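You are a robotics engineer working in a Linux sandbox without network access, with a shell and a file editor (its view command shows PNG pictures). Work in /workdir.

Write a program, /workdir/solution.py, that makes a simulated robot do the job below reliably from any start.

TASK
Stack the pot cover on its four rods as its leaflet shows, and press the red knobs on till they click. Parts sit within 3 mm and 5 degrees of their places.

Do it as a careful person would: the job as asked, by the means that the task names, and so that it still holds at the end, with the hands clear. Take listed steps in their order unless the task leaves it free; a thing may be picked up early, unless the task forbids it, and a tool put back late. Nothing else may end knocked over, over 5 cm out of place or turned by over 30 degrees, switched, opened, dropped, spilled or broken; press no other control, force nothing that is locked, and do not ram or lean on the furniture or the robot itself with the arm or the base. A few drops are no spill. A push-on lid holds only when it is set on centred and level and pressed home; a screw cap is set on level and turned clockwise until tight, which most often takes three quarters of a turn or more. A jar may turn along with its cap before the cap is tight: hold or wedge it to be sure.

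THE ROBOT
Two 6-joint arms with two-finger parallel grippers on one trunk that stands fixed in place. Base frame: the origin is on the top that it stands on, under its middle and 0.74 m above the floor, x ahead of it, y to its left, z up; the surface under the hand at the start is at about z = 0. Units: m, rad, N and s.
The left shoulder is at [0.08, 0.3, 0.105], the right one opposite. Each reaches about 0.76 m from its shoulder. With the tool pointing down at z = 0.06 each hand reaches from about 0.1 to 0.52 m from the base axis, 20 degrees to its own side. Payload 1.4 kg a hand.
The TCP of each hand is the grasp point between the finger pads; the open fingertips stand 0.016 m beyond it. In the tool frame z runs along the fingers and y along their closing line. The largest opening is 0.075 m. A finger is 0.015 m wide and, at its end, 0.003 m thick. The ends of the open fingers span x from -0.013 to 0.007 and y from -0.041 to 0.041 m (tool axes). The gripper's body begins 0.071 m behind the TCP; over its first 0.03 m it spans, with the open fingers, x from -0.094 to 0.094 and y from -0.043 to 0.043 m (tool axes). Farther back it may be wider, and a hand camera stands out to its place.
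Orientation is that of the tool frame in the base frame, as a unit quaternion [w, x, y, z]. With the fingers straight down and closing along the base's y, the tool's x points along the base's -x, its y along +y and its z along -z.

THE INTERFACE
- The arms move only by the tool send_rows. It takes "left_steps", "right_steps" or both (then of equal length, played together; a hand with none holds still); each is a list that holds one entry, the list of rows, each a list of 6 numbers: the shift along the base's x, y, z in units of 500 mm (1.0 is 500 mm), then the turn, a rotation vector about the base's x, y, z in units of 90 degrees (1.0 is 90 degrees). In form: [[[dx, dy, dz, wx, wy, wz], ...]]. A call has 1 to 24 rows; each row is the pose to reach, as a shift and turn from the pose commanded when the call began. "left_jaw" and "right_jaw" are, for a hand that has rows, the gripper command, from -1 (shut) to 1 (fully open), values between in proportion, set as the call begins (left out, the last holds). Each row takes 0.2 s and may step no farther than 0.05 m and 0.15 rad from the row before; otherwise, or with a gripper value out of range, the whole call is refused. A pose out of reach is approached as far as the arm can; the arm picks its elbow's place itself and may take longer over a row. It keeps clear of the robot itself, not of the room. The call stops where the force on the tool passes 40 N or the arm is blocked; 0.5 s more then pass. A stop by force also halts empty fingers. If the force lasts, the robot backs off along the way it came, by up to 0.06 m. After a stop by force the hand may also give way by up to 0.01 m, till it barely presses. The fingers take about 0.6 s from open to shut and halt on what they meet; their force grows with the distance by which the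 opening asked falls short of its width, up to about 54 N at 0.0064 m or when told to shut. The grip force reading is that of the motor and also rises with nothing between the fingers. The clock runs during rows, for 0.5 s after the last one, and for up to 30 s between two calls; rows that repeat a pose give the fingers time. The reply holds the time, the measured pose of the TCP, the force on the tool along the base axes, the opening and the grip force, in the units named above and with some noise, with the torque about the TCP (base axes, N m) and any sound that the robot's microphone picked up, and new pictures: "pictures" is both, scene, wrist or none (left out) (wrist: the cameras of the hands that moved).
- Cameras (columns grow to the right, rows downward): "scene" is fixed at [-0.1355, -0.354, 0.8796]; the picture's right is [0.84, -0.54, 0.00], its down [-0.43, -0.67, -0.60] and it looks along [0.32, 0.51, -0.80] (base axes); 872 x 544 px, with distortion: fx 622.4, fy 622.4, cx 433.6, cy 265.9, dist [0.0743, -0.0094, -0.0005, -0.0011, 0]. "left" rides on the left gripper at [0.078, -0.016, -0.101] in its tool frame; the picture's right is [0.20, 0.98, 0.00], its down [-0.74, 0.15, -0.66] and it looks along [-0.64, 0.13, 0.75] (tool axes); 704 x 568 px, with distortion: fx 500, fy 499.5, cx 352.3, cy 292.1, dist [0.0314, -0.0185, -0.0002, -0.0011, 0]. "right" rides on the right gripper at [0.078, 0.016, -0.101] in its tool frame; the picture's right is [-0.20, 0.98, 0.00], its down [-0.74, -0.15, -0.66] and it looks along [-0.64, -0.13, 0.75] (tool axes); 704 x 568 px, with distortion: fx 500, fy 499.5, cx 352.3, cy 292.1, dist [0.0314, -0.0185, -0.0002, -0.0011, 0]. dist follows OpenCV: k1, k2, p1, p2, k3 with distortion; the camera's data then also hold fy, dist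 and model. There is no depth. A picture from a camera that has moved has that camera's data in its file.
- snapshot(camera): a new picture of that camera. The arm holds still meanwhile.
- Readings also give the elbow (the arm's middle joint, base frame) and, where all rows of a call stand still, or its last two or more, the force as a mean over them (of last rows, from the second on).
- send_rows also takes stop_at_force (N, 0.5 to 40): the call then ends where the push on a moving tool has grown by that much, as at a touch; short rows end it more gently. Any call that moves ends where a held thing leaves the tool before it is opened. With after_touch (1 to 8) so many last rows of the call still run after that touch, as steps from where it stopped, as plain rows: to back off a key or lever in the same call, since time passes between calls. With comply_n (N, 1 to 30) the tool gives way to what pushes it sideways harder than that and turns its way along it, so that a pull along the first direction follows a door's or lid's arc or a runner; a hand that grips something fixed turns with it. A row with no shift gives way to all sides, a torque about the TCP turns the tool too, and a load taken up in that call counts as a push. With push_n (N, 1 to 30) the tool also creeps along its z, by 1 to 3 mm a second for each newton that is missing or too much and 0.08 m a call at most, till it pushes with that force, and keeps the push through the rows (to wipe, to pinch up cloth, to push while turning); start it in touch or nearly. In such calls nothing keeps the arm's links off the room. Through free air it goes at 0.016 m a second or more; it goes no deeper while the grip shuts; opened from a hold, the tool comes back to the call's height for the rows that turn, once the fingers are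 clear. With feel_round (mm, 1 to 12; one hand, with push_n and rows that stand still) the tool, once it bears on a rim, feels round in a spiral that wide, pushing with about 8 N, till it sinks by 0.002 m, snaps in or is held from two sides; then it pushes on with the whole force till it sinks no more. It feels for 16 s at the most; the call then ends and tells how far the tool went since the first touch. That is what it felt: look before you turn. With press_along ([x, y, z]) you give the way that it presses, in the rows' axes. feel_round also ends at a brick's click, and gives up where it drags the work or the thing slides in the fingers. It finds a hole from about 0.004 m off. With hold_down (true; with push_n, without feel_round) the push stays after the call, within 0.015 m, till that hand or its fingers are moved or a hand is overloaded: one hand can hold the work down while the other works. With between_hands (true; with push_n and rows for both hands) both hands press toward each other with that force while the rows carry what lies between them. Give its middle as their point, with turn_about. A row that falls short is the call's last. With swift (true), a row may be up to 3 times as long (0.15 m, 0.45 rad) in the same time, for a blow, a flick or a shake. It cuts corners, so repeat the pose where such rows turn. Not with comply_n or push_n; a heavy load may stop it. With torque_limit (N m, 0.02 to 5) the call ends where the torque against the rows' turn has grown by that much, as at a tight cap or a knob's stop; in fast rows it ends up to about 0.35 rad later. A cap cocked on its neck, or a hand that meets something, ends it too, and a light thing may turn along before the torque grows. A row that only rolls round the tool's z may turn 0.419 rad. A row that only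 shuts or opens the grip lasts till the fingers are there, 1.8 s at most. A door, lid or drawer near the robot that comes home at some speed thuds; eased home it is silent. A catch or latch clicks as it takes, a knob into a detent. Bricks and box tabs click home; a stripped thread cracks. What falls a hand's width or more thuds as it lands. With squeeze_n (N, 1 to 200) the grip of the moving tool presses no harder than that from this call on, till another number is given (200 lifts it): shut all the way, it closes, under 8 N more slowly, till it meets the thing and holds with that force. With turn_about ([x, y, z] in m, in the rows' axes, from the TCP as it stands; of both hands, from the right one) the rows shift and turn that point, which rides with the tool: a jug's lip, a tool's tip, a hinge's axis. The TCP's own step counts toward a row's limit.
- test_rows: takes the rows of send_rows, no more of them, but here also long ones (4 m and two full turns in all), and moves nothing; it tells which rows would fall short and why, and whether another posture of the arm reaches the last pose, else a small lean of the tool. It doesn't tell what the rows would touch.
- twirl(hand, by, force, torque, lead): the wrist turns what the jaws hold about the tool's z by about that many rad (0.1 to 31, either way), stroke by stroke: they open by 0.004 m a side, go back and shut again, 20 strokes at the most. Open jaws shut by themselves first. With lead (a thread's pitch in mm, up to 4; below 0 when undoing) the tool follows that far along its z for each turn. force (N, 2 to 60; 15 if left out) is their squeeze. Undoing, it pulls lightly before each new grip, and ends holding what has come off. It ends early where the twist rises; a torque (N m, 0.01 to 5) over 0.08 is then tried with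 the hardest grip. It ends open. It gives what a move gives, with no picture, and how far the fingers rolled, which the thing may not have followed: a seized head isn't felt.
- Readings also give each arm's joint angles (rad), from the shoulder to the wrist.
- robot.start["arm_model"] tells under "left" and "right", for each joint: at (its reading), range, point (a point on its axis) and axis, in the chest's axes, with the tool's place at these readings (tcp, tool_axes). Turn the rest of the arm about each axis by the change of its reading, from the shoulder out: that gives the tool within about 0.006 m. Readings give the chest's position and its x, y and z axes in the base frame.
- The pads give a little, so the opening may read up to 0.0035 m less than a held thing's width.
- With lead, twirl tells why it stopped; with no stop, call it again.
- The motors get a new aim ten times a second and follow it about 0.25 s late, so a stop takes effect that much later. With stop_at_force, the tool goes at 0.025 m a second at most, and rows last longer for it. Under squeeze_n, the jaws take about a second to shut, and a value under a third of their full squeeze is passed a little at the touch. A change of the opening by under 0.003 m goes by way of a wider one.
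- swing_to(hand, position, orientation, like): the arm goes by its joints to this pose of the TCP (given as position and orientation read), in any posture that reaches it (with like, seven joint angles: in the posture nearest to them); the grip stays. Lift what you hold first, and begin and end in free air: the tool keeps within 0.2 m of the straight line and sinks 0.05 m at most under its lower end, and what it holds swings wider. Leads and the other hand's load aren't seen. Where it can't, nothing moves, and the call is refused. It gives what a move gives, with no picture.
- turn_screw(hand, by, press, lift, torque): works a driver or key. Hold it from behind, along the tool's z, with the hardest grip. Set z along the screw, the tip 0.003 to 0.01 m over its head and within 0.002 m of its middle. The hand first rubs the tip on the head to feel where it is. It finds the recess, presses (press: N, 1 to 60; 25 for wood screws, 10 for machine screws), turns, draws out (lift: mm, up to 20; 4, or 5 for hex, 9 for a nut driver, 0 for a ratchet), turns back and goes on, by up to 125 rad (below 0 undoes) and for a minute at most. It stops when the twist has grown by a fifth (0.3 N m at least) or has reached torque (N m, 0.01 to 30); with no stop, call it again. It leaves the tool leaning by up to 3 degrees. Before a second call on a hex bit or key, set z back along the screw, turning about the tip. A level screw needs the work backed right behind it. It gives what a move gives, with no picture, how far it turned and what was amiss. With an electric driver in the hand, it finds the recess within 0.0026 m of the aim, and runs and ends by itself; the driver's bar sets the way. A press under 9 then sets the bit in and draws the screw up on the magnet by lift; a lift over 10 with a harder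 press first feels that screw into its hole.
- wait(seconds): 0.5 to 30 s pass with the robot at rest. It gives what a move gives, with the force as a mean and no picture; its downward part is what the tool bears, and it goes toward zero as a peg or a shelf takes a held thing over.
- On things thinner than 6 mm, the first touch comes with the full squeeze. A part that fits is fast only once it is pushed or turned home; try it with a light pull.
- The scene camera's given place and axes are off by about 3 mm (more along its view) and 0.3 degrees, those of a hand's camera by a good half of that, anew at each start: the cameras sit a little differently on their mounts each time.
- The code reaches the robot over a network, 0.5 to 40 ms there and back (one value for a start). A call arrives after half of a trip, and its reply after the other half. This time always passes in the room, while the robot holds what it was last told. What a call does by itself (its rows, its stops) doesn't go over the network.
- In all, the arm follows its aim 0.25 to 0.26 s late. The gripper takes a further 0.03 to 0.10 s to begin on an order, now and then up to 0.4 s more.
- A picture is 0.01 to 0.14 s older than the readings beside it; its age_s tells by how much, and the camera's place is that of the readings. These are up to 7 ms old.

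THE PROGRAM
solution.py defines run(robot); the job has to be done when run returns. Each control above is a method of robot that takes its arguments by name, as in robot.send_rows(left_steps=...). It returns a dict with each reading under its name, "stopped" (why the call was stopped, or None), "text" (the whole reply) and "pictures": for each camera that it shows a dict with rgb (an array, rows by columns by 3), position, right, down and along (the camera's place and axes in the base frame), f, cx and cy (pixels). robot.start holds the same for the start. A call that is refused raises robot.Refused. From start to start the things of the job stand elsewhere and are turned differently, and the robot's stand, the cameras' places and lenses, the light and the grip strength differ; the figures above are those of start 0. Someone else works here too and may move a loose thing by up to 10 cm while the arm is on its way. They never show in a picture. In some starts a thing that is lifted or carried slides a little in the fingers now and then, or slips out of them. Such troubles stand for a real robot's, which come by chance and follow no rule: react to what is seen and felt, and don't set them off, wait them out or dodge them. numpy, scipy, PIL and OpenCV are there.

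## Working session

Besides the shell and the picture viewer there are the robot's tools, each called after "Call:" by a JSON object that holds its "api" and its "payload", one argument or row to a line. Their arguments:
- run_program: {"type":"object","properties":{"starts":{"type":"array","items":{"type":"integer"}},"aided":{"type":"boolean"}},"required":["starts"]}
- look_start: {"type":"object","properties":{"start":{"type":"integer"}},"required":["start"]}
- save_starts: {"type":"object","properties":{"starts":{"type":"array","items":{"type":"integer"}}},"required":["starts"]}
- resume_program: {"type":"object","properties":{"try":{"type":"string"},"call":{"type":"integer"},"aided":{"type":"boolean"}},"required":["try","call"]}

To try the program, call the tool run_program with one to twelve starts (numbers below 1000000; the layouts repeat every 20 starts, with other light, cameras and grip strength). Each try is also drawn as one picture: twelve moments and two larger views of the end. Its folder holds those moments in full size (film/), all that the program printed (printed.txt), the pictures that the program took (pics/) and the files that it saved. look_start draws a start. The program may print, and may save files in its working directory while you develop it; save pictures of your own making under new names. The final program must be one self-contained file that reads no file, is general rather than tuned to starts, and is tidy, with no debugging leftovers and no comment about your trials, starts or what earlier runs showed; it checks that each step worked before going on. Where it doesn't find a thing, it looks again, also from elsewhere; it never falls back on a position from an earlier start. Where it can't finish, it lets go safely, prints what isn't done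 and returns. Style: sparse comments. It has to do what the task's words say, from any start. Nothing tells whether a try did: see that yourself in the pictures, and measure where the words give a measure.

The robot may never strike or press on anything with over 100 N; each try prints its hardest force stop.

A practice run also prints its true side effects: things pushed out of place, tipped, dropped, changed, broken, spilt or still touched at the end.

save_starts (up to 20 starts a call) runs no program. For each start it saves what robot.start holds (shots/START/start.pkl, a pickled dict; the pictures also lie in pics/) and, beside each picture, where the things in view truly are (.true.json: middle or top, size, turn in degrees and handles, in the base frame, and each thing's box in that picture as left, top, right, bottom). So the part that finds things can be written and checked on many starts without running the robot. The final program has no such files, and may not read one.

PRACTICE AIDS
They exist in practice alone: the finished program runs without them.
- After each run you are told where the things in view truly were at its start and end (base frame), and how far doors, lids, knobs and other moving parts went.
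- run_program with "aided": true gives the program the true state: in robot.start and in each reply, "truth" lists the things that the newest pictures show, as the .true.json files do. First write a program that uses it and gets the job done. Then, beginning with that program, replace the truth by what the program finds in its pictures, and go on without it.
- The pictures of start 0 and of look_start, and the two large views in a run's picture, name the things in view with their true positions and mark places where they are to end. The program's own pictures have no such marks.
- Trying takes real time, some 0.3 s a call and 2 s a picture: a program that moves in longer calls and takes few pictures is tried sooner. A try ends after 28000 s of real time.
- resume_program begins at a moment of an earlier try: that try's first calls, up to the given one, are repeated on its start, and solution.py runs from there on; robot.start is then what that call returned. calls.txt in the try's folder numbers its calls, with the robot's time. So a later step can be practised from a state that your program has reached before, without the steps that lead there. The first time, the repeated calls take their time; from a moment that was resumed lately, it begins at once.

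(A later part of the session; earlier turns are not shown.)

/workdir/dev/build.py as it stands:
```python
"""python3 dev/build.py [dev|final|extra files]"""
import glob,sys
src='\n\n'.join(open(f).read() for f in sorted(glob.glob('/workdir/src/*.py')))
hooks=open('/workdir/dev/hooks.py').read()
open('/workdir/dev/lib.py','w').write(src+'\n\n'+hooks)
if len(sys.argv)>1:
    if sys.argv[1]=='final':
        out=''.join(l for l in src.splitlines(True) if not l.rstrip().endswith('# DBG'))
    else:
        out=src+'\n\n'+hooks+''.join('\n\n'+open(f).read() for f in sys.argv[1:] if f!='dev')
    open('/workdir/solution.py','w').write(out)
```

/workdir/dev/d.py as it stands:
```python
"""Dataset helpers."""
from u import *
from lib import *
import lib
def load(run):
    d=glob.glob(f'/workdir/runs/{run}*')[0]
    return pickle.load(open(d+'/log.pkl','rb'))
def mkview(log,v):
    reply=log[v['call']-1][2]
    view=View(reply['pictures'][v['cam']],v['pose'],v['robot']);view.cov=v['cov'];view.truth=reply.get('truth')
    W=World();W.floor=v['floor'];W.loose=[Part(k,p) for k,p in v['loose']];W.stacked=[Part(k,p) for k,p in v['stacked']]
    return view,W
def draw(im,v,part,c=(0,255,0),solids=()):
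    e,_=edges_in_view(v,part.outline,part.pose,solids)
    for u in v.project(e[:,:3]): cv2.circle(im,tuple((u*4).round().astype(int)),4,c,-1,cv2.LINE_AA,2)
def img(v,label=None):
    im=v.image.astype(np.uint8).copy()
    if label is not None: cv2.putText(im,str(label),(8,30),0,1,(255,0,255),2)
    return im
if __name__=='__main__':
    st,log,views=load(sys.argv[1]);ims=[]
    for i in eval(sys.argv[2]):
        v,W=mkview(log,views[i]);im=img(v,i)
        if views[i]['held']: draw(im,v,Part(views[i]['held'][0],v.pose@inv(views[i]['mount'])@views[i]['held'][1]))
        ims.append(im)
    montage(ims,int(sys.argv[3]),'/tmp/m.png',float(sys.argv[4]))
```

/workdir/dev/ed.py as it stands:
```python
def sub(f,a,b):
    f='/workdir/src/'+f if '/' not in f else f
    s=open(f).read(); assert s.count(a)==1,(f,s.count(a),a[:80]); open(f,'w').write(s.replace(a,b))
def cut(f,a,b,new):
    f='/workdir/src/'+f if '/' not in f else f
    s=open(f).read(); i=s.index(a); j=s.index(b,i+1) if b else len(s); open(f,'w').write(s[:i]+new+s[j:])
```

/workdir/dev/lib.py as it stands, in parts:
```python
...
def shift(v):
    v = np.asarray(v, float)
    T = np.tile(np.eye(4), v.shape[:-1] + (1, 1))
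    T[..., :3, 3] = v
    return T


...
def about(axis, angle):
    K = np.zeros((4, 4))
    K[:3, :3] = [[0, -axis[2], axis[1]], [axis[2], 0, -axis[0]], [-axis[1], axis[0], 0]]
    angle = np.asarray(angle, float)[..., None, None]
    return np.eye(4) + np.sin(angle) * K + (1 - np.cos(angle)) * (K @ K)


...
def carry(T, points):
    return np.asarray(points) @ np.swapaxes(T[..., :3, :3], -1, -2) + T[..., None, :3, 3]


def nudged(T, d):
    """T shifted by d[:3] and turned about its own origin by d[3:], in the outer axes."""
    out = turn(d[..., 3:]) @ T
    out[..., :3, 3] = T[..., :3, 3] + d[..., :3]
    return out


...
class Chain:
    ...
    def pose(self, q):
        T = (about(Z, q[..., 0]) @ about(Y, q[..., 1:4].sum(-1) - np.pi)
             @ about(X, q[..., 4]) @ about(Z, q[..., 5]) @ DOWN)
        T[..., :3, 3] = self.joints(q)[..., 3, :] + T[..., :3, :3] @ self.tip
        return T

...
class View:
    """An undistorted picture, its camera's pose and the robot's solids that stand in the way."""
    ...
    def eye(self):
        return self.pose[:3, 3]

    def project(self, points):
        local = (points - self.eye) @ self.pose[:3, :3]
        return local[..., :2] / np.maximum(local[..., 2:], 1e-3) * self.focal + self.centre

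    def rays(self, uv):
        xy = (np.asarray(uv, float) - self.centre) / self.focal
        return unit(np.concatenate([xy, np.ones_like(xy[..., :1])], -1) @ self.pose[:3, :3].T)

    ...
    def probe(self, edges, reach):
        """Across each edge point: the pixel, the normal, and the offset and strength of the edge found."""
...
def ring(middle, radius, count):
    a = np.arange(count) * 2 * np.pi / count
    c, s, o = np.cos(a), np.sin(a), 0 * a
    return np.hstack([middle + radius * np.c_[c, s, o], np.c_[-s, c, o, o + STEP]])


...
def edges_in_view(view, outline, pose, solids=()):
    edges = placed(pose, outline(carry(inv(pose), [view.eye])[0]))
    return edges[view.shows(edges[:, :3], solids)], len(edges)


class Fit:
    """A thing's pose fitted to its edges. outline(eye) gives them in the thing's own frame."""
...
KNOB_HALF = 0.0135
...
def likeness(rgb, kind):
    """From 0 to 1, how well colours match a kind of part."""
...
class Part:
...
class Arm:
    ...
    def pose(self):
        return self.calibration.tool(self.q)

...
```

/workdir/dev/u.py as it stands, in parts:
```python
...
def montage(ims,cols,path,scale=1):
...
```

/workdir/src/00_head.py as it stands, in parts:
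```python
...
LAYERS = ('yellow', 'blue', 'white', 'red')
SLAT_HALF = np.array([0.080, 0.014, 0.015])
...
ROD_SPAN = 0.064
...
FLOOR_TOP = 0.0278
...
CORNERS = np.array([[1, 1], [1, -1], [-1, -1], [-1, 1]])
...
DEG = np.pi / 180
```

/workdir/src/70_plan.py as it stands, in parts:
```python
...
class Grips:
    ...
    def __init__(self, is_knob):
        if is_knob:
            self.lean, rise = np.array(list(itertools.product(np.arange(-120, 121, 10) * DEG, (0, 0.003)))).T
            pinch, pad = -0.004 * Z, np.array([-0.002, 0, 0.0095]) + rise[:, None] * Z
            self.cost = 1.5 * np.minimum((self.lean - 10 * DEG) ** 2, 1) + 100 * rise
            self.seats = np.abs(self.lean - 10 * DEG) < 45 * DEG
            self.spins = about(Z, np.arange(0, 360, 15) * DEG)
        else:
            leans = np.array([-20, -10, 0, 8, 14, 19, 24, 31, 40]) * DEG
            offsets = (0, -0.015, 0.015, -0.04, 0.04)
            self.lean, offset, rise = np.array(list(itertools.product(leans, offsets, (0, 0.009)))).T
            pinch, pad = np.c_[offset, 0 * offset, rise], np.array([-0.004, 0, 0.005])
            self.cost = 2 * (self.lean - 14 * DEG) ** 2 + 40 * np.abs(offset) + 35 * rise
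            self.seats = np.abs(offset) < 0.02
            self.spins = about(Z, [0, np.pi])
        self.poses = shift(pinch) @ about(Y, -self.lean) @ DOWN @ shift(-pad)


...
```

```bash
cd /workdir && cat >> src/50_world.py <<'EOF'


def seats_of(world, kind):
    """Where the parts of a kind belong. The floor's grooves run along its y."""
    if kind == 'red':
        height = FLOOR_TOP + 6 * SLAT_HALF[2] + KNOB_HALF
        return [Part(kind, world.floor @ shift([*corner * ROD_SPAN, height])) for corner in CORNERS]
    layer = LAYERS.index(kind)
    frame = world.floor @ about(Z, (layer + 1) * np.pi / 2)
    return [Part(kind, frame @ shift([0, side * ROD_SPAN, FLOOR_TOP + (2 * layer + 1) * SLAT_HALF[2]]))
            for side in (-1, 1)]
EOF
cat > dev/par.sh <<'EOF'
#!/bin/bash
# par.sh script argA argB
export OMP_NUM_THREADS=1 OPENBLAS_NUM_THREADS=1
cd /workdir; (timeout 560 python3 $1 $2 > /tmp/a.txt 2>&1 &  timeout 560 python3 $1 $3 > /tmp/b.txt 2>&1; wait); cat /tmp/a.txt /tmp/b.txt; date
EOF
chmod +x dev/par.sh; python3 dev/build.py; dev/par.sh dev/tplan.py "range(10)" "range(10,20)"
```

```text
0 12 yR31:2.7 yL14:3.7 bL14:0.2 bL19:0.4 wL31:2.3 *wL0:2.0(28) wL19:0.9 rL20:1.0 rL-20:1.7 rL30:2.0 *rL-120:8.4(lay) *rR-60:4.7(20) rL20:1.9
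1 10 yR24:1.7 yR24:2.0 bR14:0.2 bL31:2.6 wR19:1.2 wR0:2.3 rR20:1.0 rR20:1.3 rR-20:1.8 rR30:2.0
2 9 yL24:2.1 yL24:3.1 bL14:0.6 bL19:2.4 wL19:0.5 wL31:1.5 rL-20:1.6 rL30:1.7 rL0:2.3 rR40:2.6
3 8 yR24:2.0 yR24:2.1 bR19:0.1 bL31:2.5 wL40:1.4 wR14:1.8 rR20:1.0 rR20:1.1 rR10:1.4 rR30:1.7
4 7 yL24:1.3 yR24:1.9 bR0:1.4 bL14:1.9 wL19:0.4 wR24:1.5 rR20:1.2 rR10:1.3 rR20:1.4
5 11 yL24:1.8 yR24:2.7 bL31:1.6 *bR-10:2.1(0) bR14:0.3 wR19:0.5 *wR90:2.4(28) wR19:1.0 rR20:0.9 rR20:1.3 rR30:1.7 *rL-70:7.4(30) rR20:1.9
6 10 yR19:1.6 *yR90:3.4(34) yR24:1.9 bR14:0.3 bR31:1.8 wR24:0.8 wR-10:1.2 rR20:1.0 rR-20:1.8 rR-20:2.3
7 7 yL14:2.3 yL19:2.8 bL14:0.3 bL0:1.3 wL8:1.2 wL24:2.4 rL20:1.1 rL20:1.2 rL10:1.7 FAIL red[array([0.186, 0.287, 0.014])]
8 7 yR24:1.5 yR24:1.2 bR14:0.8 bL31:2.5 wR19:1.2 wR8:2.5 rR10:1.1 rR20:1.3 rR20:1.4 rR-20:1.9
9 9 yR19:1.3 yR14:2.9 bR14:0.4 bL31:1.8 wR19:1.1 wR31:1.6 rR20:1.0 rR20:1.1 rL30:2.3 rL50:2.6
10 12 yR19:1.7 yR24:2.1 bR14:0.4 bL31:2.5 wL40:1.6 *wR-90:3.8(28) wR19:0.9 rR20:1.2 rR-20:1.7 *rL-50:3.1(10) rR20:1.9 *rL-50:3.6(10) rR20:1.9
11 11 yL19:1.2 yL24:1.5 bL14:0.5 bR24:2.2 wR19:0.4 wL24:1.6 rL20:1.0 rL20:1.4 rL20:1.5 *rL-50:3.2(10) rR30:2.3
12 10 yR24:1.8 yR24:1.9 bR14:0.8 bR31:1.7 wR0:0.9 wR24:2.2 rR20:1.0 rR-20:1.6 rR10:2.2 *rR-50:2.5(10) rR20:1.2
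13 8 yR24:2.5 *yR-20:2.2(0) yR19:1.2 bR14:0.3 bR19:1.6 wR24:0.7 wR19:1.1 rR20:1.0 rR20:1.6 rR-20:1.7 rR10:1.8
14 9 yR24:1.5 yR24:1.3 bR14:0.2 bL31:2.5 wR8:1.6 wR14:3.0 rR20:1.0 rR20:1.1 rR20:1.3 *rR-60:5.7(20) rR20:1.3
15 10 yR31:2.8 *yL-10:2.1(0) yL19:1.1 bL14:0.2 bL24:2.1 wL19:0.7 wL31:2.6 rL20:1.0 rL20:1.1 rL20:1.2 rL20:1.5
16 7 yL19:1.2 yR24:2.1 bR24:1.0 bL19:1.1 wR19:1.1 wR31:1.5 rR20:1.0 rL20:1.7 rL20:1.2
17 9 yR19:1.7 *yL19:2.5(0) yR24:1.8 bR14:0.2 bL31:2.5 wR14:1.3 wR19:1.1 rR20:1.0 rR20:1.3 *rR80:5.0(30) rR20:1.2 FAIL red[array([ 0.184, -0.334,  0.014])]
18 9 yL24:1.3 yL24:2.2 bL24:0.6 bR14:1.2 wR14:0.4 wR31:2.3 rR20:0.9 rR20:1.3 rL30:2.1 *rL-50:3.8(10) rR20:2.0
19 10 yL24:1.5 yR19:3.7 bR14:0.4 bL24:1.3 wL14:1.0 wR14:1.8 rR-10:1.5 rR20:1.6 *rL70:4.7(20) rL30:1.6 *rL70:4.0(20) rR20:1.9
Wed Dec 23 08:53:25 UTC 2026
```

```bash
cd /workdir && python3 - <<'EOF'
import sys; sys.path.insert(0,'/workdir/dev')
from ed import *
cut('70_plan.py',"            self.lean, rise = np.array(list(itertools.product(np.arange(-120","            self.spins = about(Z, np.arange(0, 360, 15)",'''            leans = np.arange(-120, 121, 10) * DEG
            self.lean, rise = np.array(list(itertools.product(leans, (0, 0.003, 0.0115)))).T
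            pinch, pad = -0.004 * Z, np.array([-0.002, 0, 0.0095]) + rise[:, None] * Z
            self.cost = 1.5 * np.minimum((self.lean - 10 * DEG) ** 2, 1) + (rise / 0.005) ** 2
            self.seats = (np.abs(self.lean - 10 * DEG) < 45 * DEG) & (rise < 0.005)
''')
EOF
python3 dev/build.py; dev/par.sh dev/tplan.py "[7,0]" "[17,5]"
cat > /tmp/c.py <<'EOF'
import sys; sys.path.insert(0,'/workdir/dev')
from d import *
ims=[]
for f in sorted(glob.glob('runs/*/pics/*t.png')+glob.glob('shots/*/pics/*t.png')):
    im=cv2.imread(f)[:,:,::-1].astype(np.float32)
    red=ndimage.binary_fill_holes(likeness(im,'red')>.5)
    d=cv2.distanceTransform(np.pad(red,1).astype(np.uint8),cv2.DIST_L2,5)[1:-1,1:-1]
    v,u=np.unravel_index(d.argmax(),d.shape);r=int(d.max()*1.7)
    if d.max()>24 and r<u<704-r and r<v<568-r:
        c=cv2.resize(im[v-r:v+r,u-r:u+r].astype(np.uint8),(220,220),interpolation=cv2.INTER_CUBIC);cv2.putText(c,f.replace('/pics','')[5:-4],(2,12),0,.4,(0,255,0));ims.append((d.max(),c))
montage([c for _,c in sorted(ims,key=lambda x:-x[0])[:18]],6,'/tmp/m.png')
EOF
python3 /tmp/c.py
```

```text
7 8 yL14:2.3 yL19:2.8 bL14:0.3 bL0:1.3 wL8:1.2 wL24:2.4 rL20:1.1 rL20:1.3 rL10:1.8 *rL-20:6.2(0) rL10:1.5
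0 11 yR31:2.7 yL14:3.7 bL14:0.2 bL19:0.4 wL31:2.3 *wL0:2.0(28) wL19:0.9 rL20:1.0 rL-20:1.7 rL30:2.0 *rL-120:8.4(lay) *rR-60:4.7(20) rL20:2.0
17 11 yR19:1.7 *yL19:2.5(0) yR24:1.8 bR14:0.2 bL31:2.5 wR14:1.3 wR19:1.1 rR20:1.0 rR20:1.3 *rR80:5.0(30) rR20:1.3 *rR0:4.5(0) rR20:1.3
5 11 yL24:1.8 yR24:2.7 bL31:1.6 *bR-10:2.1(0) bR14:0.3 wR19:0.5 *wR90:2.4(28) wR19:1.0 rR20:0.9 rR20:1.3 rR30:1.7 *rL-70:7.4(30) rR20:2.0
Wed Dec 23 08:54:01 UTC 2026
```

View /tmp/m.png

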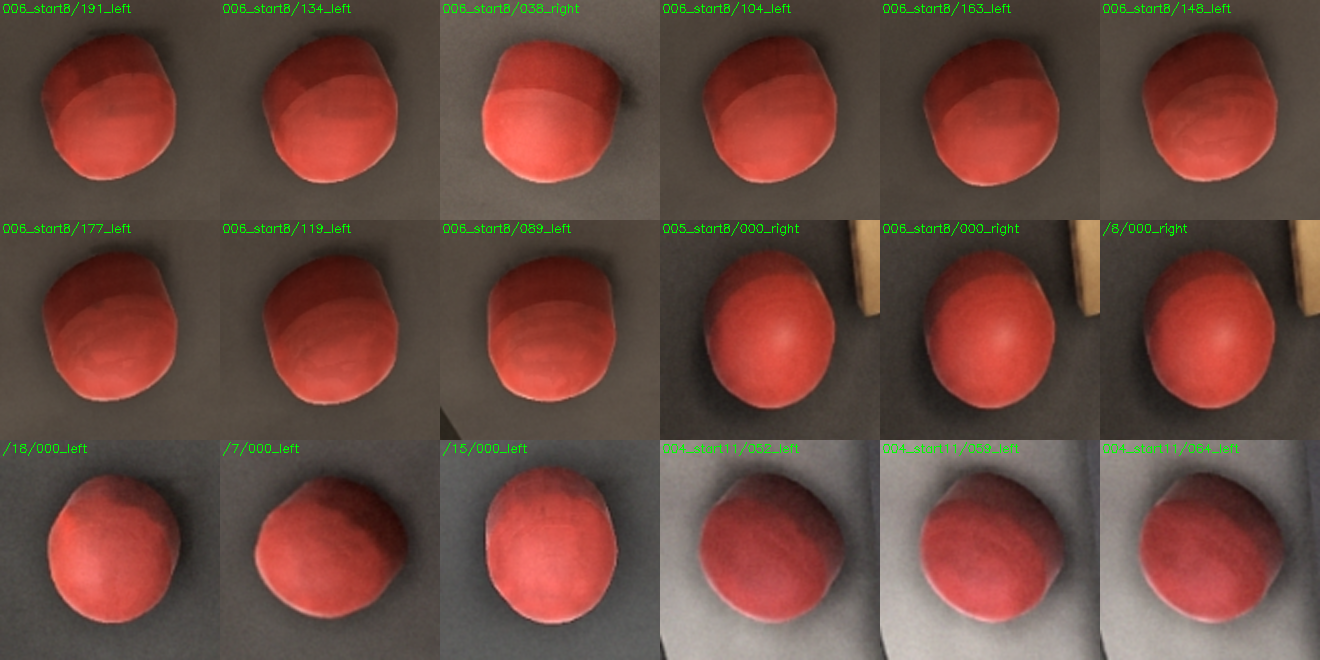

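```bash
cd /workdir && cat > /tmp/c.py <<'EOF'
import sys; sys.path.insert(0,'/workdir/dev')
from d import *
from scipy.optimize import least_squares
fs=['runs/006_start8/pics/'+n for n in '191_left 134_left 038_right 104_left 148_left 089_left 000_right'.split()]+['shots/18/pics/000_left','shots/7/pics/000_left','shots/15/pics/000_left','runs/004_start11/pics/052_left']
D=[]
for f in fs:
    p=json.load(open(f+'.json'));p['rgb']=cv2.imread(f+'.png')[:,:,::-1];v=View(p)
    red=ndimage.binary_fill_holes(likeness(v.image,'red')>.5)
    d=cv2.distanceTransform(np.pad(red,1).astype(np.uint8),cv2.DIST_L2,5)[1:-1,1:-1]
    y,x=np.unravel_index(d.argmax(),d.shape);r=v.rays([x,y]);c=v.eye+r*500*.013/d.max()/(r@v.pose[:3,2])
    fit=Fit([v],knob_outline,shift(c),shift(c),np.diag([.02]*3+[.03]*3)**2,(8,6,4,3,3))
    e,_=edges_in_view(v,knob_outline,fit.pose);uv,n,o,s=v.probe(e,3)
    D.append((v,fit.pose,(uv+n*o[:,None])[s>8]))
def res(x):
    prof=[(13,0),(13,x[0]),(x[1],x[2]),(x[3],x[4]),(0.01,27)]
    S=np.vstack([ring([0,0,z/1000-KNOB_HALF],r/1000,64)[:,:3] for r,z in prof]);out=[]
    for k,(v,T,pts) in enumerate(D):
        d=x[5+5*k:10+5*k]
        h=cv2.convexHull(v.project(carry(nudged(T,np.r_[d[:3]/1000,d[3:]/20,0]),S)).astype(np.float32)-pts[0].astype(np.float32))
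        out+=[cv2.pointPolygonTest(h,tuple(map(float,p-pts[0])),True) for p in pts]+list(d[3:]*.5)
    return np.array(out)
x=np.r_[17,11,22,6,25.5,np.zeros(5*len(D))]
def jac(x): r=res(x);return np.array([(res(x+.02*e)-r)/.02 for e in np.eye(len(x))]).T
r=least_squares(res,x,jac,loss='soft_l1',f_scale=.3,max_nfev=30);print(r.x[:5],np.median(np.abs(r.fun)),r.fun.std());print(r.x[5:].reshape(-1,5))
EOF
python3 /tmp/c.py
```

```text
[14.0955 11.0153 20.9602  6.295  25.5046] 0.10377297757459769 0.5985289128202745
[[ 4.5604  3.6925 -4.8743  1.2537  0.6097]
 [ 5.0027  4.0262 -5.4738  1.2122  0.6257]
 [ 3.5816  4.5474 -3.7599 -0.0636 -0.0095]
 [ 5.0787  4.0686 -5.5875  1.2408  0.8816]
 [-1.5214 -0.3305  2.1038  0.917   0.2508]
 [-1.4705 -0.2681  2.0377  0.7949  0.3688]
 [ 0.8162  0.1615 -0.834  -0.2708  1.2613]
 [-0.737   0.1786  2.0694  0.1352 -0.212 ]
 [ 0.4841 -0.876  -0.8222  1.1518 -0.3706]
 [-2.0744 -0.4341  4.0331 -0.2049 -1.1333]
 [ 0.6268  0.5045  1.2665 -0.8252  1.4845]]
```

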